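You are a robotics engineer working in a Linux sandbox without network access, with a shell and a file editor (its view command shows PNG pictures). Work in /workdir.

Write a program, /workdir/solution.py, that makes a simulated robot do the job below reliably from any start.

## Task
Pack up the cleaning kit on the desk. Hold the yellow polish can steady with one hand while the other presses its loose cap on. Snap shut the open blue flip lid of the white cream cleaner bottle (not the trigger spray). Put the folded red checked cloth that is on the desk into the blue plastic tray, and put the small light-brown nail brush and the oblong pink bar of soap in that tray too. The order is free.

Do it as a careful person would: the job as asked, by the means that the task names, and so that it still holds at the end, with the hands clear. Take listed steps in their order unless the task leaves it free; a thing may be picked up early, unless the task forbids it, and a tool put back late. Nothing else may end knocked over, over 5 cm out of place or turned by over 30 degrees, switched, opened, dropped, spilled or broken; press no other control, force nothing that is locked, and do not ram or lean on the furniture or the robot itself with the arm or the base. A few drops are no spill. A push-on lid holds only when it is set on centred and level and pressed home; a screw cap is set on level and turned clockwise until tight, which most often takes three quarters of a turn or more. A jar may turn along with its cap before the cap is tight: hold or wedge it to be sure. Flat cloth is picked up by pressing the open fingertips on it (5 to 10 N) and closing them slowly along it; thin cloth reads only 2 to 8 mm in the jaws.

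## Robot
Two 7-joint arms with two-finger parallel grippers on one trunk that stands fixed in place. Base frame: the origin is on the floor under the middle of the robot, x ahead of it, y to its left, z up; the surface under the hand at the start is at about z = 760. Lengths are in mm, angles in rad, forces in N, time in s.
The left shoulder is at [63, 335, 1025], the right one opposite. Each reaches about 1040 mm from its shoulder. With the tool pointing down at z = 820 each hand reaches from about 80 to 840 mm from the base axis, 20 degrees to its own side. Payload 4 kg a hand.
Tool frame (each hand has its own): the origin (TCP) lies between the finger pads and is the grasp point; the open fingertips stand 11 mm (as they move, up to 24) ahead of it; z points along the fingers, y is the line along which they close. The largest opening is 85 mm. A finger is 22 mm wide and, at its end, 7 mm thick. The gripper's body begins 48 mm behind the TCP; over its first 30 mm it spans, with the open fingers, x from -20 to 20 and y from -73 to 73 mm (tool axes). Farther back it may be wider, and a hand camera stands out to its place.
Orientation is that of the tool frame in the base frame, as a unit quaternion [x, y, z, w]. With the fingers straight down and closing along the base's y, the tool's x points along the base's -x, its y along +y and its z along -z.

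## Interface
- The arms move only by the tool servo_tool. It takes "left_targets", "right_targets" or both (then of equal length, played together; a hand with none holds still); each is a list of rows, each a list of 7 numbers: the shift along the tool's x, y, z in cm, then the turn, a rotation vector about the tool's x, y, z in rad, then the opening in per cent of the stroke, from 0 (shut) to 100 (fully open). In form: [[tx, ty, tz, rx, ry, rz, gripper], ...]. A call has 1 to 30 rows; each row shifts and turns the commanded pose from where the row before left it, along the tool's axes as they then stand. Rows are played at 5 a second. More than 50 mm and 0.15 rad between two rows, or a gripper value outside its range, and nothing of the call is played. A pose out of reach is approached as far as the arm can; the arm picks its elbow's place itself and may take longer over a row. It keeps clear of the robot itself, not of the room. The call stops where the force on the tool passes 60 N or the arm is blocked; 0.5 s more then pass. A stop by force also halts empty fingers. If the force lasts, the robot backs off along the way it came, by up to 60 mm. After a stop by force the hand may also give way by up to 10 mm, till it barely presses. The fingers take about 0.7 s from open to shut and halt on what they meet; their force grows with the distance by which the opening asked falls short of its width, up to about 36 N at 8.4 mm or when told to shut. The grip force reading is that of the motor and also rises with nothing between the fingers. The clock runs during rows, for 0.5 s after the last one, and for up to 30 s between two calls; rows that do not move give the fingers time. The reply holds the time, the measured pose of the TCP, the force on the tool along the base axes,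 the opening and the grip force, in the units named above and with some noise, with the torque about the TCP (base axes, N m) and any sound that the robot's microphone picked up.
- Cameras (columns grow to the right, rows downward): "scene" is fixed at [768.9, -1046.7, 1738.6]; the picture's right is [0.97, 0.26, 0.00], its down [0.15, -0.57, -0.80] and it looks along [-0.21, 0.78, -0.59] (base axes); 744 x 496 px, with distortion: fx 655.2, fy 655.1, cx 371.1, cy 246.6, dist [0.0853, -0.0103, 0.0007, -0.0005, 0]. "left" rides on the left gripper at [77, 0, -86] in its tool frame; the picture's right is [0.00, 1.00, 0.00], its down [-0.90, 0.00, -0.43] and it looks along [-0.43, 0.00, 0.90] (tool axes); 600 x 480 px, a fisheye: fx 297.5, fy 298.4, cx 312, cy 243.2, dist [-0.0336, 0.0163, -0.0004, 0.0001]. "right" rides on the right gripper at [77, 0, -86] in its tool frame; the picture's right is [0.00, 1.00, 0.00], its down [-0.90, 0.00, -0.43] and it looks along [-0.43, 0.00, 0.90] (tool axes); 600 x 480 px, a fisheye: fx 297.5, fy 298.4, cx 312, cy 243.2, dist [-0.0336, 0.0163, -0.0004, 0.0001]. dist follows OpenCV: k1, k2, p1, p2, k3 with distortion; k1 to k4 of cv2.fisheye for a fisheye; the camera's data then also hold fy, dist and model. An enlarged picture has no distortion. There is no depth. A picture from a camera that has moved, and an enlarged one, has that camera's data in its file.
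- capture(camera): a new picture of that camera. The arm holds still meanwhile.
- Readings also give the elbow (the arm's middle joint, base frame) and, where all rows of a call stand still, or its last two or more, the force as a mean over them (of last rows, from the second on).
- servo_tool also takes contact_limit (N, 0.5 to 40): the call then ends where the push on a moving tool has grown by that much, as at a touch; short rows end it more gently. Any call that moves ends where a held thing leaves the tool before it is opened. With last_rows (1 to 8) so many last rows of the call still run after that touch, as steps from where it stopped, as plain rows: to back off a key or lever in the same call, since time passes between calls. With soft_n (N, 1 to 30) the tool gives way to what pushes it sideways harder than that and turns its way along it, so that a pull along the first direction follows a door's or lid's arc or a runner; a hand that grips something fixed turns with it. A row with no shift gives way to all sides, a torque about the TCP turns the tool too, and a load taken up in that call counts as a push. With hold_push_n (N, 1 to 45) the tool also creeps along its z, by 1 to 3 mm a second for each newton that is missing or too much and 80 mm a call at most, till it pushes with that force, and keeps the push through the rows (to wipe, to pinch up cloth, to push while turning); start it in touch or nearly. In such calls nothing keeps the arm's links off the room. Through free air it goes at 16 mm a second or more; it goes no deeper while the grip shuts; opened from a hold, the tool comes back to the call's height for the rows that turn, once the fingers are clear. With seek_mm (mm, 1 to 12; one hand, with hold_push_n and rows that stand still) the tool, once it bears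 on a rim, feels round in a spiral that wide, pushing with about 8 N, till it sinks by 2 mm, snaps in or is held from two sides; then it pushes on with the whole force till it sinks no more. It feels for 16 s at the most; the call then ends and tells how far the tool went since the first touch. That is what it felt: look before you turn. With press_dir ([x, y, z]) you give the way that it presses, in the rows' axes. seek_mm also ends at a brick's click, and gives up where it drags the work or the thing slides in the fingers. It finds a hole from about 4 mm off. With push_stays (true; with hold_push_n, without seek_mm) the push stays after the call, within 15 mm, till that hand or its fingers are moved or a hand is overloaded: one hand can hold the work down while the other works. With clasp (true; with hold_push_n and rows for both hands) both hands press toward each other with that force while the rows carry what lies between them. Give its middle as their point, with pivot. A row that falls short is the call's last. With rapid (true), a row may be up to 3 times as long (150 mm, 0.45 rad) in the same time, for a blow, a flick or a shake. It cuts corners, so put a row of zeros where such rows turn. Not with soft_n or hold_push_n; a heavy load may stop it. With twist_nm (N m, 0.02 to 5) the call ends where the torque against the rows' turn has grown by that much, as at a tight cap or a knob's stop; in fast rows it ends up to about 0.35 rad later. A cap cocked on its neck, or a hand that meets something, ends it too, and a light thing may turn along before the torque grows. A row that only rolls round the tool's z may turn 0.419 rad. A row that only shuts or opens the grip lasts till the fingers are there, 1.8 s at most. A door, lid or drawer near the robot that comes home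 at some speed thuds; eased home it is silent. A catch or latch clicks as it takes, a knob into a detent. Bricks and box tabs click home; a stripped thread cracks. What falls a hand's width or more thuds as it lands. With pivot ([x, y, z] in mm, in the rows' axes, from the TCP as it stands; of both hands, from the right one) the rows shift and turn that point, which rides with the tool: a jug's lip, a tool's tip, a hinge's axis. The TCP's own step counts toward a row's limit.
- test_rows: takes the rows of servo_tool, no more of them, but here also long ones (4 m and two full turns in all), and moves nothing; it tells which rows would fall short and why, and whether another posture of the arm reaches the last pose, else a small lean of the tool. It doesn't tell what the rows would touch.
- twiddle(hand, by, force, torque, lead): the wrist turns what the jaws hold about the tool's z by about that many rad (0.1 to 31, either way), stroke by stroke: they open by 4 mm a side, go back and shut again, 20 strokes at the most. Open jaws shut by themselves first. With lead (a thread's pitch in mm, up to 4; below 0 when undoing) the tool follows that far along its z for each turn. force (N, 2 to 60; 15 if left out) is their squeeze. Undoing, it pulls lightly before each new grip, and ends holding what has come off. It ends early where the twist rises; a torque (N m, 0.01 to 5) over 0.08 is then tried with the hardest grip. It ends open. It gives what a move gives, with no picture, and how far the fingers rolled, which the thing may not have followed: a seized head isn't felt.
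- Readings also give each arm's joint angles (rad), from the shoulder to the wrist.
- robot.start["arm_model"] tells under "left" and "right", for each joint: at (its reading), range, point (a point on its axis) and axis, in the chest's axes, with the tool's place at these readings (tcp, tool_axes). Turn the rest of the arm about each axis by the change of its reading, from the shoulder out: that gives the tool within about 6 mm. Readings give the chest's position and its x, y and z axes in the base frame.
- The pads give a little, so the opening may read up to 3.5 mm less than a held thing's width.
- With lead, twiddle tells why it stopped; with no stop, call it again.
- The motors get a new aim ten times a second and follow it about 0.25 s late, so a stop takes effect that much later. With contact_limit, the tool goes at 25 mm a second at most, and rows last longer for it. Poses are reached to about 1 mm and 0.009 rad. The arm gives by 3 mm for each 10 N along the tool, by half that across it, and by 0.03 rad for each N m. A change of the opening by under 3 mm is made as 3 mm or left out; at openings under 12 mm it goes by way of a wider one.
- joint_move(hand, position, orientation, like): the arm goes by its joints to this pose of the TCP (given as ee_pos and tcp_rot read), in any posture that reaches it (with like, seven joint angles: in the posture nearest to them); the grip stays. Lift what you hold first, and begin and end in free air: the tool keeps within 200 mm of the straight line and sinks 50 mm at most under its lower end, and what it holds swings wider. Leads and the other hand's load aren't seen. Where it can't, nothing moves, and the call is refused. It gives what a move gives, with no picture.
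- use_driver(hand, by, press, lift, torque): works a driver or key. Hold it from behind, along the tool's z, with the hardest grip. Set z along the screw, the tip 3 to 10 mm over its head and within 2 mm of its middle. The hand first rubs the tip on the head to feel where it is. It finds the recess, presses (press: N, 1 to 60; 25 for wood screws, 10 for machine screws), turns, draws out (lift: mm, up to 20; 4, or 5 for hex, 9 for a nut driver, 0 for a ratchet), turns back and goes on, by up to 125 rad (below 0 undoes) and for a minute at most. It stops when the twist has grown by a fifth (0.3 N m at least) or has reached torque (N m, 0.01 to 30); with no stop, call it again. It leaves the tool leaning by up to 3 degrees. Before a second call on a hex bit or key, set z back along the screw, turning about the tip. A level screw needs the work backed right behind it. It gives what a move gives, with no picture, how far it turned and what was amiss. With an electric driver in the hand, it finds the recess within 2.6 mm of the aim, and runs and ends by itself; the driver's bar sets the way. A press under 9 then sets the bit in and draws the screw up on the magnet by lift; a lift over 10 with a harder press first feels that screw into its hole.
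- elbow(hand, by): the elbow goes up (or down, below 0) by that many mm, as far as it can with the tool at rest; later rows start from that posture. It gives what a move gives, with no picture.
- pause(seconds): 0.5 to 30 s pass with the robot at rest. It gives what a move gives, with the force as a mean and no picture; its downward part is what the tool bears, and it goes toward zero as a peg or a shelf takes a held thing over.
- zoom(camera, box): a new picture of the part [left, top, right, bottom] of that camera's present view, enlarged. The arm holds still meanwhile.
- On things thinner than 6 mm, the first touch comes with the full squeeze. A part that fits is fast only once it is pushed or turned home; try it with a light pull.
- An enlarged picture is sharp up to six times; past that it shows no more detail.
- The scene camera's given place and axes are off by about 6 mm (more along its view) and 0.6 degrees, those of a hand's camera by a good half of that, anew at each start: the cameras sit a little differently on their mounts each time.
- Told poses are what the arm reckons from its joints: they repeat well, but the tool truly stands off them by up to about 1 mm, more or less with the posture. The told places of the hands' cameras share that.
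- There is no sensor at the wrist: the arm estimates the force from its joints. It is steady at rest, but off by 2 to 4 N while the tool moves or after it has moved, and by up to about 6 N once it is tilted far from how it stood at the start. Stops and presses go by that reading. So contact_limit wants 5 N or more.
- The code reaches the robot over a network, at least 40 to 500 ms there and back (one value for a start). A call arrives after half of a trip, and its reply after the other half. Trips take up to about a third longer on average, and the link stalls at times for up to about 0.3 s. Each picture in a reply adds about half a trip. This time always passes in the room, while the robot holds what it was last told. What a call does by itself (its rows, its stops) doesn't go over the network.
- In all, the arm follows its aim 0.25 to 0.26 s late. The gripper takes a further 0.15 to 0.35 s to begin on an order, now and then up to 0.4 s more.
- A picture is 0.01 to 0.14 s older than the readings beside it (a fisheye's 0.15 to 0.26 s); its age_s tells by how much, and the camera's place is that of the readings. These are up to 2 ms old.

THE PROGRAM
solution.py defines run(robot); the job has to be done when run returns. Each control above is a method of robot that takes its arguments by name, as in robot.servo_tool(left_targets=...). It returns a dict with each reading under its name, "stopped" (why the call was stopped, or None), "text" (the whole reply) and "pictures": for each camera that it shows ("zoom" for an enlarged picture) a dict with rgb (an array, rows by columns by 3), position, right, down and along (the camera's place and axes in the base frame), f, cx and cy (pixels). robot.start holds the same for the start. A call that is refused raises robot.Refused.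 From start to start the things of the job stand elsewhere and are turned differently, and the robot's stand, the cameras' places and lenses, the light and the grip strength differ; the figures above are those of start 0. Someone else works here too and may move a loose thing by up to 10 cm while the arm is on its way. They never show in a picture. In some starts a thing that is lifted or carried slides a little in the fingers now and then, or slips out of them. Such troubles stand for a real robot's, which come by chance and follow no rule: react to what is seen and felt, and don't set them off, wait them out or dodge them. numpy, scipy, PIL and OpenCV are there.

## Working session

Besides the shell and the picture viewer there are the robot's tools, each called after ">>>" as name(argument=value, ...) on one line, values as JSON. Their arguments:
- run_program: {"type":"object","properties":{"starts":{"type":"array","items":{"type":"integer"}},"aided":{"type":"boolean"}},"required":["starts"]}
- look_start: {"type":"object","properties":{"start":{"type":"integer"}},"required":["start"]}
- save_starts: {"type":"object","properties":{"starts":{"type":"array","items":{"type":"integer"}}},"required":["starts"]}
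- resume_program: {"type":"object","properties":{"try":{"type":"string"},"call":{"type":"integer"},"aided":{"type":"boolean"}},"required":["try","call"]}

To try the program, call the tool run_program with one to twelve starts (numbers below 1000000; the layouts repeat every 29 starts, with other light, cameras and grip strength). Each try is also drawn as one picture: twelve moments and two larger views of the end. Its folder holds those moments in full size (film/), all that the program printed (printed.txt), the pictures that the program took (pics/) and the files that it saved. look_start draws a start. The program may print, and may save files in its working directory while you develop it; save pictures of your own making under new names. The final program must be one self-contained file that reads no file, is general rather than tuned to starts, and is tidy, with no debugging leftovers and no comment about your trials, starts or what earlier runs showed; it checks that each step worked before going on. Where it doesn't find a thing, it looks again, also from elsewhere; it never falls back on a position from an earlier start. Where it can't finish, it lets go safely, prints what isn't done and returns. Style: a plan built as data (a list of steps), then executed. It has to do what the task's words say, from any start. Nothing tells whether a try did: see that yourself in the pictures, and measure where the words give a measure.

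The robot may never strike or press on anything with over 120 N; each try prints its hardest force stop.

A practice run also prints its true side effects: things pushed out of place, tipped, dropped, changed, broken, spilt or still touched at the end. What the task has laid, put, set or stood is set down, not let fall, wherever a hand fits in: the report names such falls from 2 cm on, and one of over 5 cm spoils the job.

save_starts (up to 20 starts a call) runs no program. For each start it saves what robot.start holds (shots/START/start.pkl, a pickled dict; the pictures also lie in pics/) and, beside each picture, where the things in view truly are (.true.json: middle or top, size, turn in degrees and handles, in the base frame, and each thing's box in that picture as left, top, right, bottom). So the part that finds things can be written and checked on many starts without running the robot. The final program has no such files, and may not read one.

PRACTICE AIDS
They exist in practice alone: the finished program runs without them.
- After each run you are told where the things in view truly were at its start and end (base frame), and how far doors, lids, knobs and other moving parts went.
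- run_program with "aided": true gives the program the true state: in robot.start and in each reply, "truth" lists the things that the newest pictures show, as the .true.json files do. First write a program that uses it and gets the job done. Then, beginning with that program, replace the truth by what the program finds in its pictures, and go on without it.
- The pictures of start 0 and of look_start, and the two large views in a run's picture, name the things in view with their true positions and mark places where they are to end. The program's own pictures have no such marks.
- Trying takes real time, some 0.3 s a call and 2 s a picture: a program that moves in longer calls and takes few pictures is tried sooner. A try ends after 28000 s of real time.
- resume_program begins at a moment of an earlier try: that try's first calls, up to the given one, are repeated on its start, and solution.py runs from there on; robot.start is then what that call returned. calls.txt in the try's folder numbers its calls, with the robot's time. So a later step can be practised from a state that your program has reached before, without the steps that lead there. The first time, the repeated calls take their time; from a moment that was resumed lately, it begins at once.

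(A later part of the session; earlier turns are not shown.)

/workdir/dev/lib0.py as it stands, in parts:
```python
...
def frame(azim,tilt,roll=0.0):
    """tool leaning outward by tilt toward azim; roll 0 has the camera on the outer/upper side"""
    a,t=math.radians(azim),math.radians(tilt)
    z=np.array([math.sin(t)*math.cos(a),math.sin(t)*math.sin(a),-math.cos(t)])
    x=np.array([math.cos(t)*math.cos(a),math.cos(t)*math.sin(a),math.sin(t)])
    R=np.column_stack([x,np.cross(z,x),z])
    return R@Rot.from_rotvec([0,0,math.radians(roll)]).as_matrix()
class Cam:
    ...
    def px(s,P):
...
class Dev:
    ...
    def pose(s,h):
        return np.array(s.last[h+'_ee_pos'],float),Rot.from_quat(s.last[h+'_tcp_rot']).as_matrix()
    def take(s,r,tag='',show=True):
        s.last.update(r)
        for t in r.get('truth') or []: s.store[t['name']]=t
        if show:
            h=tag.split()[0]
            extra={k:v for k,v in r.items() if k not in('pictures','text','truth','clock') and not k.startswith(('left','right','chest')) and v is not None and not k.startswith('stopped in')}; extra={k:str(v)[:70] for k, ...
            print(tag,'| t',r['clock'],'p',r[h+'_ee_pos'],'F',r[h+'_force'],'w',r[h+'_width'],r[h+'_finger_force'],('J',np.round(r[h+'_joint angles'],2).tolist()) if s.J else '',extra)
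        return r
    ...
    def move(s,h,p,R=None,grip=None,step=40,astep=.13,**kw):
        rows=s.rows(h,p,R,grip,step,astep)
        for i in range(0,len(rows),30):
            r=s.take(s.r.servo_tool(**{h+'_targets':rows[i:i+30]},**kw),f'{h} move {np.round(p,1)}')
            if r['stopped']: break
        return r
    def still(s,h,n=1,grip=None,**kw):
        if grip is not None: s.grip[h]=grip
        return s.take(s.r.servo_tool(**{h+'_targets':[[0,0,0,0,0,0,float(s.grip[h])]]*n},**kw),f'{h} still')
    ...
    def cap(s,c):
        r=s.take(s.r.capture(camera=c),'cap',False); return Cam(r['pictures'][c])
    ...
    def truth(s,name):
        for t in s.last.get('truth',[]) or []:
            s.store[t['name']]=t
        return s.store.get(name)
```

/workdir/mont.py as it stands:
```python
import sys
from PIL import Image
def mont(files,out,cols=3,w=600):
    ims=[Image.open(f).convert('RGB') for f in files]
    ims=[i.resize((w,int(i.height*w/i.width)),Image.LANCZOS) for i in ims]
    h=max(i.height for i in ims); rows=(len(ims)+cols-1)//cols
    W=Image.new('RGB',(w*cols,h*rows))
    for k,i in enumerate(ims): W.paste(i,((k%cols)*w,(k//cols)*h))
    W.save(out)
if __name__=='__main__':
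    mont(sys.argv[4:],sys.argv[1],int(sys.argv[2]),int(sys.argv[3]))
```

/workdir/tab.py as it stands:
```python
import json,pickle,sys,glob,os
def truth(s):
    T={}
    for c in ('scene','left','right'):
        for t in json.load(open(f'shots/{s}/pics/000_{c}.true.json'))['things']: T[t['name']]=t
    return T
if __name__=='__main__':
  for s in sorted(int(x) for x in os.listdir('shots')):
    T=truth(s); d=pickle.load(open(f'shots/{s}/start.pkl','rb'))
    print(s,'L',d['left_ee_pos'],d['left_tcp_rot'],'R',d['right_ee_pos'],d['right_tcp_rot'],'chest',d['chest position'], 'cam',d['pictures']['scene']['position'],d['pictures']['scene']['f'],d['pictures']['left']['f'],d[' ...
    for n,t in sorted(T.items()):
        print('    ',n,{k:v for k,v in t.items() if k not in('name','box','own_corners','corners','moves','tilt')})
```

View /workdir/view/a.png

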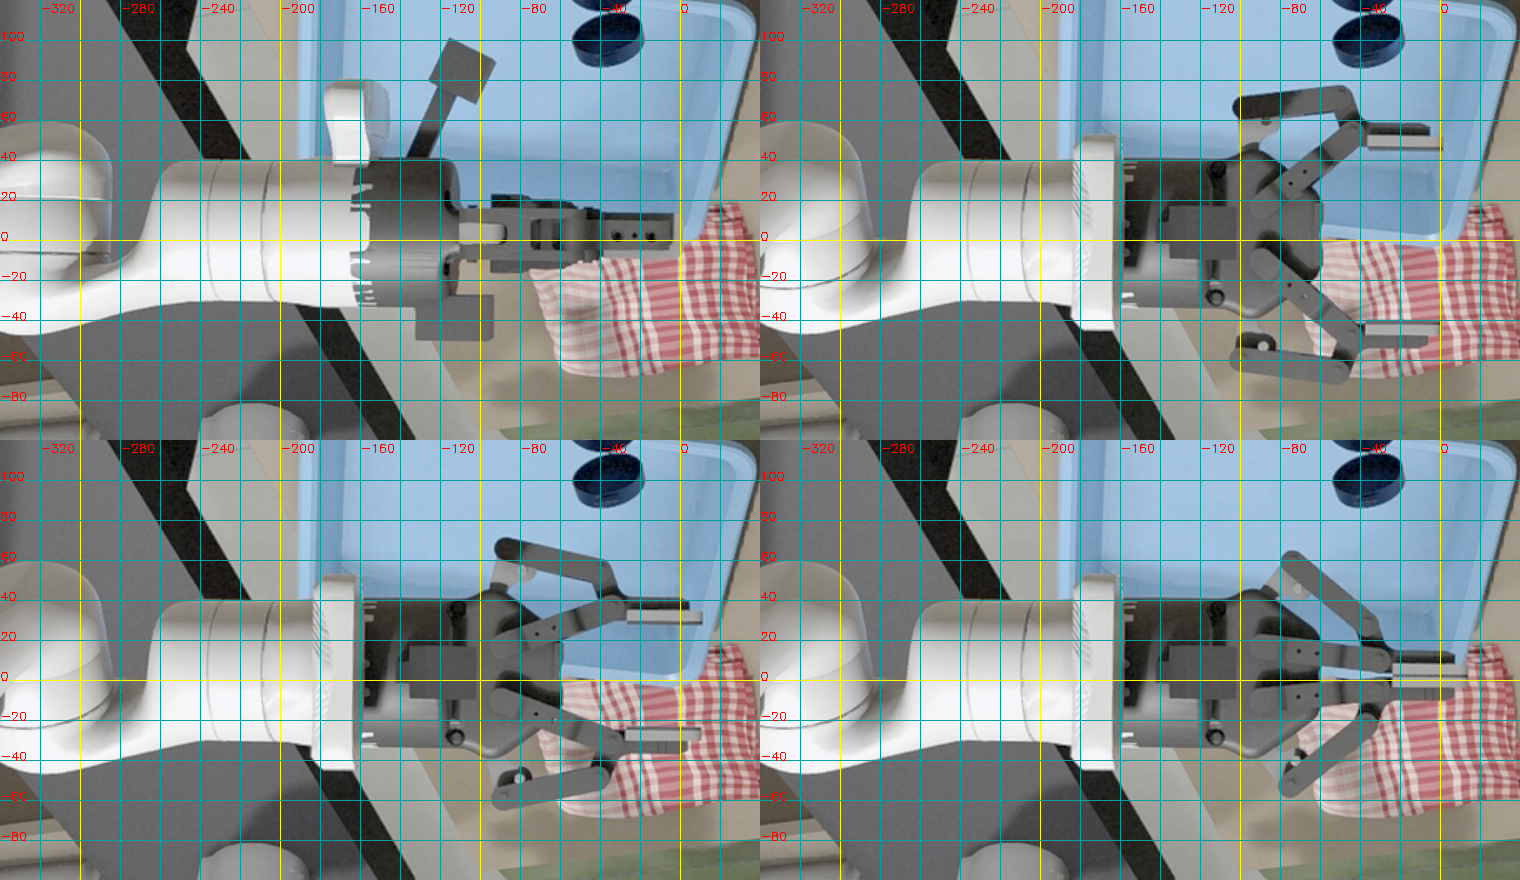

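```bash
cd /workdir
sed -n 14,34p runs/004_start0/calls.txt | tr '\n' ';'
cat > dev/e5.py <<'E'
def run(robot):
    D=Dev(robot); D.grip={'left':0,'right':0}; D.J=False
    sc=Cam(D.r.capture(camera='scene')['pictures']['scene'])
    can=np.array([683,-105.5,0.]); Z=np.array([0,0,1.]); RR=frame(12,25)
    def st():
        a,b=D.store['lid'],D.store['furniture polish can']; print('     cap',a['centre'],a['tilt'],'can',b['centre'],b['tilt'],D.last['left_force'])
    d=[float(x) for x in RR.T@-Z]
    for off in ([3,0,0],[0,-5,0],[-8,0,0]):
        D.move('right',can+off+Z*990,RR,step=10); D.move('right',can+off+Z*990,RR,step=10); st()
        D.move('right',can+off+Z*950,RR,step=3,contact_limit=6); st()
        r=D.take(robot.servo_tool(right_targets=[[0,0,0,0,0,0,0]]*3,hold_push_n=6,press_dir=d),'right push'); st()
        if off[0]!=-8: D.move('right',can+off+Z*990,RR,step=10)
    c=D.cap('left')
    r=D.still('right',3,grip=90); st(); c=D.cap('left')
    D.move('right',can+Z*1040,RR,step=10); st()
    D.still('right',1,grip=0)
    tip=RR@np.array([-11,0,24.])
    D.move('right',can+Z*965-tip,RR,step=3,contact_limit=6); st()
    for f in (15,30,45):
        r=D.still('right',5,hold_push_n=f,press_dir=d); st(); print([l for l in r['text'].split('\n') if not l.startswith(('left','right','chest'))])
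        D.still('right',2)
    D.take(robot.servo_tool(right_targets=[[*(RR.T@Z*0.5),0,0,0,0]]*2),'right up10')
    D.take(robot.servo_tool(right_targets=[[*(RR.T@Z*0.5),0,0,0,0]]*2),'right up10')
    D.take(robot.servo_tool(right_targets=[[*(RR.T@Z*3.5),0,0,0,0]]*2),'right up70')
    D.still('right',2)
    D.still('left',1)
    p,R=D.pose('left')
    D.move('left',p+Z*5,step=3); D.move('left',p+Z*5+[10,90,0],step=10); st()
    D.move('left',p-Z*5+[10,90,0],step=2,contact_limit=5); st()
    D.still('left',2,grip=100)
    D.move('left',p+[10,90,0]-90*R[:,2]); st()
E
cat dev/lib0.py dev/e5.py > solution.py
```

```text
14 38.3 s servo_tool;15 40.4 s servo_tool;16 40.8 s capture;17 43.3 s servo_tool;18 43.7 s capture;19 44.1 s zoom;20 47.4 s servo_tool;21 47.8 s capture;22 48.3 s zoom;23 50.3 s servo_tool;24 52.1 s servo_tool;25 53.9 s servo_tool;26 55.8 s servo_tool;27 56.1 s capture;28 56.6 s zoom;29 59.5 s servo_tool;30 61.0 s servo_tool;31 62.8 s servo_tool;32 64.2 s servo_tool;33 64.5 s capture;34 65.0 s zoom;
```

>>> resume_program(try="runs/004_start0", call=15, aided=true)

```text
start 0: the program ran to its end; ended at 101 s after 37 calls; force stops 1, the hardest at 60 N; side effects: none; picture: runs/006_start0/film.png
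truly, at the start (base frame, mm): furniture polish can middle [682.0, -107.0, 857.0], turned 76.0 degrees; cream cleaner flip lid middle [570.0, -330.0, 987.0], turned to 80.0 degrees (shut 0.0, open 150.0); checked cloth middle [468.0, 177.0, 765.0], its own corners [[565.0, 81.0, 761.0], [553.0, 81.0, 768.0], [568.0, 123.0, 766.0], [564.0, 98.0, 764.0]], 25% lying open; blue plastic tray middle [443.0, -113.0, 790.0], turned -68.0 degrees; nail brush middle [795.0, 96.0, 777.0], turned 132.0 degrees; bar of soap middle [743.0, 220.0, 775.0], turned -20.0 degrees; cream cleaner middle [570.0, -350.0, 863.0], turned 0.0 degrees
truly, at the end (base frame, mm): furniture polish can middle [693.0, -16.0, 857.0], turned 81.0 degrees; cream cleaner flip lid middle [570.0, -330.0, 987.0], turned to 80.0 degrees (shut 0.0, open 150.0); checked cloth middle [468.0, 177.0, 765.0], its own corners [[565.0, 81.0, 761.0], [553.0, 81.0, 768.0], [568.0, 123.0, 766.0], [564.0, 98.0, 764.0]], 25% lying open; blue plastic tray middle [443.0, -113.0, 790.0], turned -68.0 degrees; nail brush middle [795.0, 96.0, 777.0], turned 132.0 degrees; bar of soap middle [743.0, 220.0, 775.0], turned -20.0 degrees; lid middle [693.0, -16.0, 950.0], turned 4.0 degrees; scrubbing brush middle [940.0, 47.0, 802.0], turned 88.0 degrees; spray bottle trigger middle [894.0, 244.0, 985.0], turned to -0.0 degrees (shut 0.0, open 20.0); cream cleaner middle [570.0, -350.0, 863.0], turned 0.0 degrees; spray bottle middle [930.0, 250.0, 895.0], turned 10.0 degrees; sponge middle [950.0, -150.0, 776.0]
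truly, parts that move: cream cleaner flip lid turns from 0 (shut) to 150 (open) degrees: 80 at the start, 80 to 80 on the way, 80 at the end; spray bottle trigger turns from 0 (shut) to 20 (open) degrees: -0 at the start, -0 to -0 on the way, -0 at the end
ps so far': '1, the hardest at 60 N'}
     cap [674.0, -107.0, 952.0] 11 can [683.0, -105.0, 858.0] 0 [0.0, -0.1, -0.7]
['clock: 80.6', 'stops so far: 1, the hardest at 60 N']
right still | t 81.8 p [688.6, -103.9, 1006.5] F [1.6, -1.8, 27.3] w 0.0 25.6  {'stops so far': '1, the hardest at 60 N'}
right still | t 84.1 p [690.7, -100.5, 1004.1] F [1.5, -2.6, -2.4] w 0.0 27.9  {'stopped': 'stopped in row 5 (right hand): the arm was blocked; the commanded pose', 'heard': 'snap', 'stops so far': '2, the hardest at 60 N'}
     cap [684.0, -105.0, 950.0] 0 can [684.0, -105.0, 858.0] 0 [-0.3, -1.8, -1.2]
['clock: 84.1', 'heard: snap', 'stops so far: 2, the hardest at 60 N', 'stopped in row 5 (right hand): the arm was blocked; the commanded pose is now the measured one']
right still | t 85.4 p [690.8, -100.4, 1005.2] F [1.1, -1.5, -3.4] w 0.0 28.6  {'stops so far': '2, the hardest at 60 N'}
right up10 | t 86.6 p [689.6, -101.1, 1015.6] F [0.7, -1.8, -3.0] w 0.0 28.5  {'stops so far': '2, the hardest at 60 N'}
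right up10 | t 87.8 p [689.4, -100.7, 1025.6] F [2.6, -2.3, -1.9] w 0.0 28.5  {'stops so far': '2, the hardest at 60 N'}
right up70 | t 89.1 p [685.0, -102.6, 1095.1] F [0.0, -1.8, -2.5] w 0.0 28.5  {'stops so far': '2, the hardest at 60 N'}
right still | t 90.3 p [685.3, -102.4, 1094.9] F [0.0, -1.9, -1.9] w 0.0 28.4  {'stops so far': '2, the hardest at 60 N'}
left still | t 91.3 p [683.1, -106.8, 877.8] F [1.1, -3.1, 1.7] w 56.2 34.5  {'stops so far': '2, the hardest at 60 N'}
left move [ 683.1 -106.8  882.8] | t 92.5 p [682.7, -106.4, 879.7] F [1.4, -1.7, -3.9] w 56.2 34.5  {'stops so far': '2, the hardest at 60 N'}
left move [693.1 -16.8 882.8] | t 95.3 p [693.4, -16.9, 885.4] F [1.6, -2.7, -4.4] w 56.2 34.3  {'stops so far': '2, the hardest at 60 N'}
     cap [694.0, -15.0, 957.0] 0 can [694.0, -15.0, 865.0] 0 [1.6, -2.7, -4.4]
left move [693.1 -16.8 872.8] | t 97.6 p [693.0, -17.0, 877.7] F [1.8, -3.0, -0.2] w 56.2 35.2  {'stopped': 'stopped in row 7 (left hand): the force on the tool changed by as much', 'stops so far': '2, the hardest at 60 N'}
     cap [693.0, -16.0, 950.0] 0 can [693.0, -16.0, 858.0] 0 [1.8, -3.0, -0.2]
left still | t 99.2 p [693.0, -17.0, 877.7] F [1.4, -2.7, -0.5] w 85.3 0.0  {'stops so far': '2, the hardest at 60 N'}
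left move [619.7  34.8 885.6] | t 100.6 p [619.8, 34.5, 886.3] F [0.9, -2.6, -1.1] w 85.3 0.1  {'stops so far': '2, the hardest at 60 N'}
     cap [693.0, -16.0, 950.0] 0 can [693.0, -16.0, 857.0] 0 [0.9, -2.6, -1.1]
```

```bash
cd /workdir; d=$(ls -d runs/* | tail -1); echo $d; cut -c1-250 $d/printed.txt | sed "s/'stops so far': '[^']*'//; s/stopped in row//"; python3 mont.py view/a.png 2 400 $(ls $d/pics/*left.png | tail -2)
```

```text
runs/006_start0
right move [ 686.  -105.5  990. ] | t 43.4 p [686.8, -105.3, 989.8] F [0.6, -1.5, -1.8] w 56.2 35.4  {}
right move [ 686.  -105.5  990. ] | t 44.5 p [685.8, -105.4, 989.7] F [0.5, -1.9, -0.4] w 56.2 35.5  {}
     cap [685.0, -105.0, 980.0] 0 can [683.0, -105.0, 858.0] 0 [1.3, -2.1, 0.4]
right move [ 686.  -105.5  950. ] | t 47.9 p [685.3, -105.6, 961.3] F [-2.1, -2.9, 0.2] w 56.2 35.7  {'stopped': ' 13 (right hand): the force on the tool changed by as mu', }
     cap [685.0, -105.0, 951.0] 0 can [684.0, -105.0, 858.0] 0 [1.5, -1.9, 0.5]
right push | t 49.3 p [685.3, -105.2, 961.1] F [-3.4, -3.1, 5.6] w 56.2 35.8  {}
     cap [685.0, -105.0, 951.0] 0 can [684.0, -105.0, 858.0] 0 [1.5, -2.2, 0.6]
right move [ 686.  -105.5  990. ] | t 50.7 p [686.6, -106.0, 985.5] F [1.2, -3.2, -2.6] w 56.2 36.1  {}
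right move [ 683.  -110.5  990. ] | t 51.7 p [682.7, -110.4, 989.3] F [1.1, -2.4, -1.9] w 56.2 36.0  {}
right move [ 683.  -110.5  990. ] | t 52.7 p [683.4, -110.2, 990.2] F [0.6, -3.1, -1.5] w 56.2 36.1  {}
     cap [683.0, -110.0, 980.0] 0 can [684.0, -105.0, 858.0] 0 [1.1, -2.7, 0.2]
right move [ 683.  -110.5  950. ] | t 56.1 p [683.5, -108.2, 961.3] F [1.5, 0.6, 2.0] w 56.2 35.7  {'stopped': ' 13 (right hand): the force on the tool changed by as mu', }
     cap [683.0, -108.0, 951.0] 1 can [683.0, -106.0, 858.0] 1 [0.9, -3.2, 0.3]
right push | t 57.5 p [683.4, -108.5, 961.2] F [1.3, 2.4, 3.0] w 56.2 35.5  {}
     cap [683.0, -108.0, 951.0] 1 can [683.0, -106.0, 858.0] 1 [0.9, -4.4, 0.1]
right move [ 683.  -110.5  990. ] | t 58.9 p [682.9, -112.5, 985.9] F [0.3, -2.6, -2.4] w 56.2 35.9  {}
right move [ 675.  -105.5  990. ] | t 60.2 p [675.2, -105.3, 990.0] F [3.3, -1.3, -1.2] w 56.2 35.7  {}
right move [ 675.  -105.5  990. ] | t 61.2 p [675.2, -105.5, 989.6] F [1.6, -2.0, -0.3] w 56.2 35.9  {}
     cap [674.0, -105.0, 979.0] 0 can [683.0, -106.0, 858.0] 1 [1.7, -1.9, -0.8]
right move [ 675.  -105.5  950. ] | t 63.7 p [675.2, -105.2, 976.4] F [0.9, -2.7, -1.2] w 56.2 36.3  {'stopped': ' 8 (right hand): the force on the tool changed by as muc', }
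     cap [675.0, -105.0, 966.0] 1 can [683.0, -106.0, 858.0] 1 [1.6, -1.7, -0.7]
right push | t 65.1 p [675.2, -105.1, 976.4] F [-0.5, -3.2, 5.8] w 56.2 35.8  {}
     cap [675.0, -105.0, 966.0] 1 can [684.0, -105.0, 858.0] 1 [2.2, -2.2, -0.9]
right still | t 67.8 p [675.1, -105.3, 976.4] F [1.0, -3.3, -1.9] w 76.7 0.0  {}
     cap [672.0, -108.0, 953.0] 16 can [683.0, -105.0, 858.0] 0 [1.6, -2.5, -0.7]
right move [ 683.  -105.5 1040. ] | t 70.5 p [683.3, -105.9, 1033.8] F [-0.8, -2.9, -2.4] w 76.7 0.1  {}
     cap [672.0, -108.0, 953.0] 16 can [683.0, -105.0, 858.0] 0 [1.4, -2.6, -0.7]
right still | t 72.6 p [683.3, -105.8, 1033.5] F [-0.7, -3.1, -2.0] w 0.0 28.8  {}
right move [ 682.8 -105.5  991.4] | t 75.7 p [683.1, -105.9, 1009.8] F [3.3, -1.3, 0.9] w 0.0 25.5  {'stopped': ' 12 (right hand): the force on the tool changed by as mu', }
     cap [671.0, -108.0, 953.0] 16 can [683.0, -105.0, 858.0] 0 [1.9, -2.3, -1.0]
right still | t 77.5 p [684.4, -105.6, 1008.7] F [2.1, -3.5, 12.8] w 0.0 25.6  {}
     cap [672.0, -107.0, 953.0] 14 can [683.0, -105.0, 858.0] 0 [1.7, -1.5, -0.9]
['clock: 77.5', 'stops so far: 1, the hardest at 60 N']
right still | t 78.8 p [685.7, -105.9, 1007.9] F [4.0, -2.0, 12.9] w 0.0 25.6  {}
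right still | t 80.6 p [687.7, -105.6, 1007.0] F [-0.6, -4.2, 27.5] w 0.0 25.9  {}
     cap [674.0, -107.0, 952.0] 11 can [683.0, -105.0, 858.0] 0 [0.0, -0.1, -0.7]
['clock: 80.6', 'stops so far: 1, the hardest at 60 N']
right still | t 81.8 p [688.6, -103.9, 1006.5] F [1.6, -1.8, 27.3] w 0.0 25.6  {}
right still | t 84.1 p [690.7, -100.5, 1004.1] F [1.5, -2.6, -2.4] w 0.0 27.9  {'stopped': ' 5 (right hand): the arm was blocked; the commanded pose', 'heard': 'snap', }
     cap [684.0, -105.0, 950.0] 0 can [684.0, -105.0, 858.0] 0 [-0.3, -1.8, -1.2]
['clock: 84.1', 'heard: snap', 'stops so far: 2, the hardest at 60 N', ' 5 (right hand): the arm was blocked; the commanded pose is now the measured one']
right still | t 85.4 p [690.8, -100.4, 1005.2] F [1.1, -1.5, -3.4] w 0.0 28.6  {}
right up10 | t 86.6 p [689.6, -101.1, 1015.6] F [0.7, -1.8, -3.0] w 0.0 28.5  {}
right up10 | t 87.8 p [689.4, -100.7, 1025.6] F [2.6, -2.3, -1.9] w 0.0 28.5  {}
right up70 | t 89.1 p [685.0, -102.6, 1095.1] F [0.0, -1.8, -2.5] w 0.0 28.5  {}
right still | t 90.3 p [685.3, -102.4, 1094.9] F [0.0, -1.9, -1.9] w 0.0 28.4  {}
left still | t 91.3 p [683.1, -106.8, 877.8] F [1.1, -3.1, 1.7] w 56.2 34.5  {}
left move [ 683.1 -106.8  882.8] | t 92.5 p [682.7, -106.4, 879.7] F [1.4, -1.7, -3.9] w 56.2 34.5  {}
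left move [693.1 -16.8 882.8] | t 95.3 p [693.4, -16.9, 885.4] F [1.6, -2.7, -4.4] w 56.2 34.3  {}
     cap [694.0, -15.0, 957.0] 0 can [694.0, -15.0, 865.0] 0 [1.6, -2.7, -4.4]
left move [693.1 -16.8 872.8] | t 97.6 p [693.0, -17.0, 877.7] F [1.8, -3.0, -0.2] w 56.2 35.2  {'stopped': ' 7 (left hand): the force on the tool changed by as much', }
     cap [693.0, -16.0, 950.0] 0 can [693.0, -16.0, 858.0] 0 [1.8, -3.0, -0.2]
left still | t 99.2 p [693.0, -17.0, 877.7] F [1.4, -2.7, -0.5] w 85.3 0.0  {}
left move [619.7  34.8 885.6] | t 100.6 p [619.8, 34.5, 886.3] F [0.9, -2.6, -1.1] w 85.3 0.1  {}
     cap [693.0, -16.0, 950.0] 0 can [693.0, -16.0, 857.0] 0 [0.9, -2.6, -1.1]
```

```bash
cd /workdir
cat > dev/colstat.py <<'E'
import sys; sys.path.insert(0,'dev'); sys.path.insert(0,'.')
from lib0 import *
from tab import truth
S={}
for s in range(20):
    d=pickle.load(open(f'shots/{s}/start.pkl','rb')); T=truth(s)
    b=np.array(T['cream cleaner flip lid']['pivot'])-[0,20,0]; b[2]=0
    for c in ('scene','left','right'):
        cam=Cam(d['pictures'][c]); im=cv2.GaussianBlur(cam.rgb.astype(np.float32),(0,0),0.8)+4
        L=np.log(im); F=np.stack([L[...,0]-L[...,1],L[...,2]-L[...,1],np.log(im.mean(2))],-1)
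        def samp(P):
            u=np.round(cam.px(np.array(P,float))).astype(int).reshape(-1,2); ok=(u[:,0]>=0)&(u[:,0]<im.shape[1])&(u[:,1]>=0)&(u[:,1]<im.shape[0]); u=u[ok]
            return F[u[:,1],u[:,0]]
        g=np.stack(np.meshgrid(np.arange(400,900,10),np.arange(-600,350,10),[760]),-1).reshape(-1,3)
        f=samp(g); f=f[(f[:,2]>np.log(45))&(f[:,0]>0)&(f[:,1]<0)]; ref=np.median(f,0)
        S.setdefault('ref_'+c,[]).append(ref[None])
        def add(n,P): S.setdefault(n,[]).append(samp(P)-ref)
        add('desk',g[::5])
        def patch(c,yaw,a,bb):
            y=np.radians(yaw); e=np.array([np.cos(y),np.sin(y),0]); n=np.array([-np.sin(y),np.cos(y),0])
            return [np.array(c)+e*i*a+n*j*bb for i in(-1,-.5,0,.5,1) for j in(-1,0,1)]
        t=T['bar of soap']; add('soap',patch(np.array(t['centre'])+[0,0,8],t['yaw'],25,10))
        t=T['nail brush']; add('brush',patch(np.array(t['centre'])+[0,0,15],t['yaw'],28,4))
        t=T['blue plastic tray']; add('tray',patch(np.array(t['centre']),t['yaw'],80,100))
        add('cap',patch(b+[180,160,800],0,10,10)); add('lid',patch(b+[0,0,962],0,6,6)); add('tin',patch(b+[370,40,780],0,15,15))
        add('scrub',patch(b+[370,397,790],90,40,6))
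        add('cloth',patch(T['checked cloth']['centre'],0,70,60)+patch(T['checked cloth']['centre'],30,55,50))
        add('wall',[b+[450,y,z] for y in range(0,600,100) for z in (800,850,900)])
        add('spray',[b+[360,600,z] for z in range(870,940,10)])
        t=T['furniture polish can']; add('can',[np.array(t['centre'])+[0,0,z] for z in range(-70,50,8)])
im=np.zeros((800,1100,3),np.uint8)
col=dict(desk=(140,120,90),soap=(255,150,200),brush=(255,140,0),tray=(120,200,255),cap=(255,255,0),lid=(40,40,255),tin=(255,0,255),cloth=(255,0,0),wall=(90,255,90),spray=(255,255,255),can=(160,160,0),scrub=(0,160,160))
for x in np.arange(-1.5,1.6,.25): cv2.line(im,(int(600+x*330),0),(int(600+x*330),800),(50,50,50)); cv2.putText(im,f'{x:.2f}',(int(600+x*330),12),0,.4,(255,255,255))
for y in np.arange(-2,1.6,.25): cv2.line(im,(0,int(300-y*230)),(1100,int(300-y*230)),(50,50,50)); cv2.putText(im,f'{y:.2f}',(0,int(300-y*230)),0,.4,(255,255,255))
for k,v in S.items():
    v=np.concatenate(v)
    if not k.startswith('ref'): v=v[v[:,2]>-1.0]
    print(f'{k:10s}',*[np.round(np.percentile(v[:,i],[3,15,50,85,97]),2) for i in range(3)])
    if k in col:
        for a in v[np.random.permutation(len(v))[:2500]]: cv2.circle(im,(int(600+a[0]*330),int(300-a[1]*230)),1,col[k],-1)
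cv2.imwrite('view/a.png',im[...,::-1])
E
python3 dev/colstat.py
```

```text
ref_scene  [0.06 0.08 0.11 0.14 0.16] [-0.26 -0.23 -0.2  -0.17 -0.15] [4.64 4.65 4.79 4.94 4.96]
desk       [-0.54 -0.42 -0.    0.02  0.34] [-0.13 -0.01  0.01  0.4   0.46] [-0.68 -0.21  0.01  0.2   0.38]
soap       [-0.08  0.2   0.24  0.26  0.28] [0.1  0.23 0.25 0.26 0.27] [-0.33  0.17  0.27  0.34  0.42]
brush      [-0.02  0.12  0.14  0.16  0.18] [-0.35 -0.25 -0.22 -0.18 -0.01] [-0.59 -0.04  0.1   0.18  0.22]
tray       [-0.59 -0.51 -0.44 -0.4  -0.31] [0.31 0.39 0.41 0.43 0.48] [-0.64 -0.32  0.12  0.31  0.42]
cap        [-0.09 -0.02  0.07  0.08  0.1 ] [-1.83 -1.59 -1.28 -0.84  0.13] [-0.48  0.06  0.21  0.26  0.3 ]
lid        [-0.92 -0.8  -0.68 -0.54 -0.3 ] [0.51 0.67 0.73 0.81 0.86] [-0.97 -0.88 -0.4  -0.12  0.08]
tin        [-0.07 -0.07 -0.06 -0.05 -0.04] [-0.01  0.    0.01  0.03  0.04] [-0.51 -0.25 -0.21 -0.16 -0.13]
scrub      [-0.41 -0.38 -0.32 -0.26 -0.06] [0.05 0.46 0.54 0.59 0.65] [-0.82 -0.57 -0.27 -0.18 -0.05]
cloth      [-0.    0.07  0.22  0.48  0.64] [0.11 0.12 0.14 0.18 0.22] [-0.38 -0.1   0.16  0.41  0.51]
wall       [-0.12 -0.1  -0.09 -0.08 -0.07] [0.04 0.08 0.09 0.1  0.16] [-0.67 -0.19  0.07  0.15  0.2 ]
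spray      [-0.1  -0.1  -0.09 -0.09 -0.08] [0.08 0.11 0.13 0.14 0.15] [-0.34  0.11  0.3   0.42  0.47]
can        [-0.1  -0.06 -0.02  0.07  0.12] [-1.63 -1.03 -0.16  0.1   0.14] [-0.58 -0.34 -0.1   0.13  0.21]
ref_left   [0.06 0.07 0.1  0.14 0.15] [-0.26 -0.23 -0.19 -0.17 -0.16] [4.8  4.83 4.93 5.   5.05]
ref_right  [0.05 0.09 0.11 0.13 0.17] [-0.25 -0.23 -0.19 -0.17 -0.15] [4.79 4.85 4.92 5.02 5.06]
```

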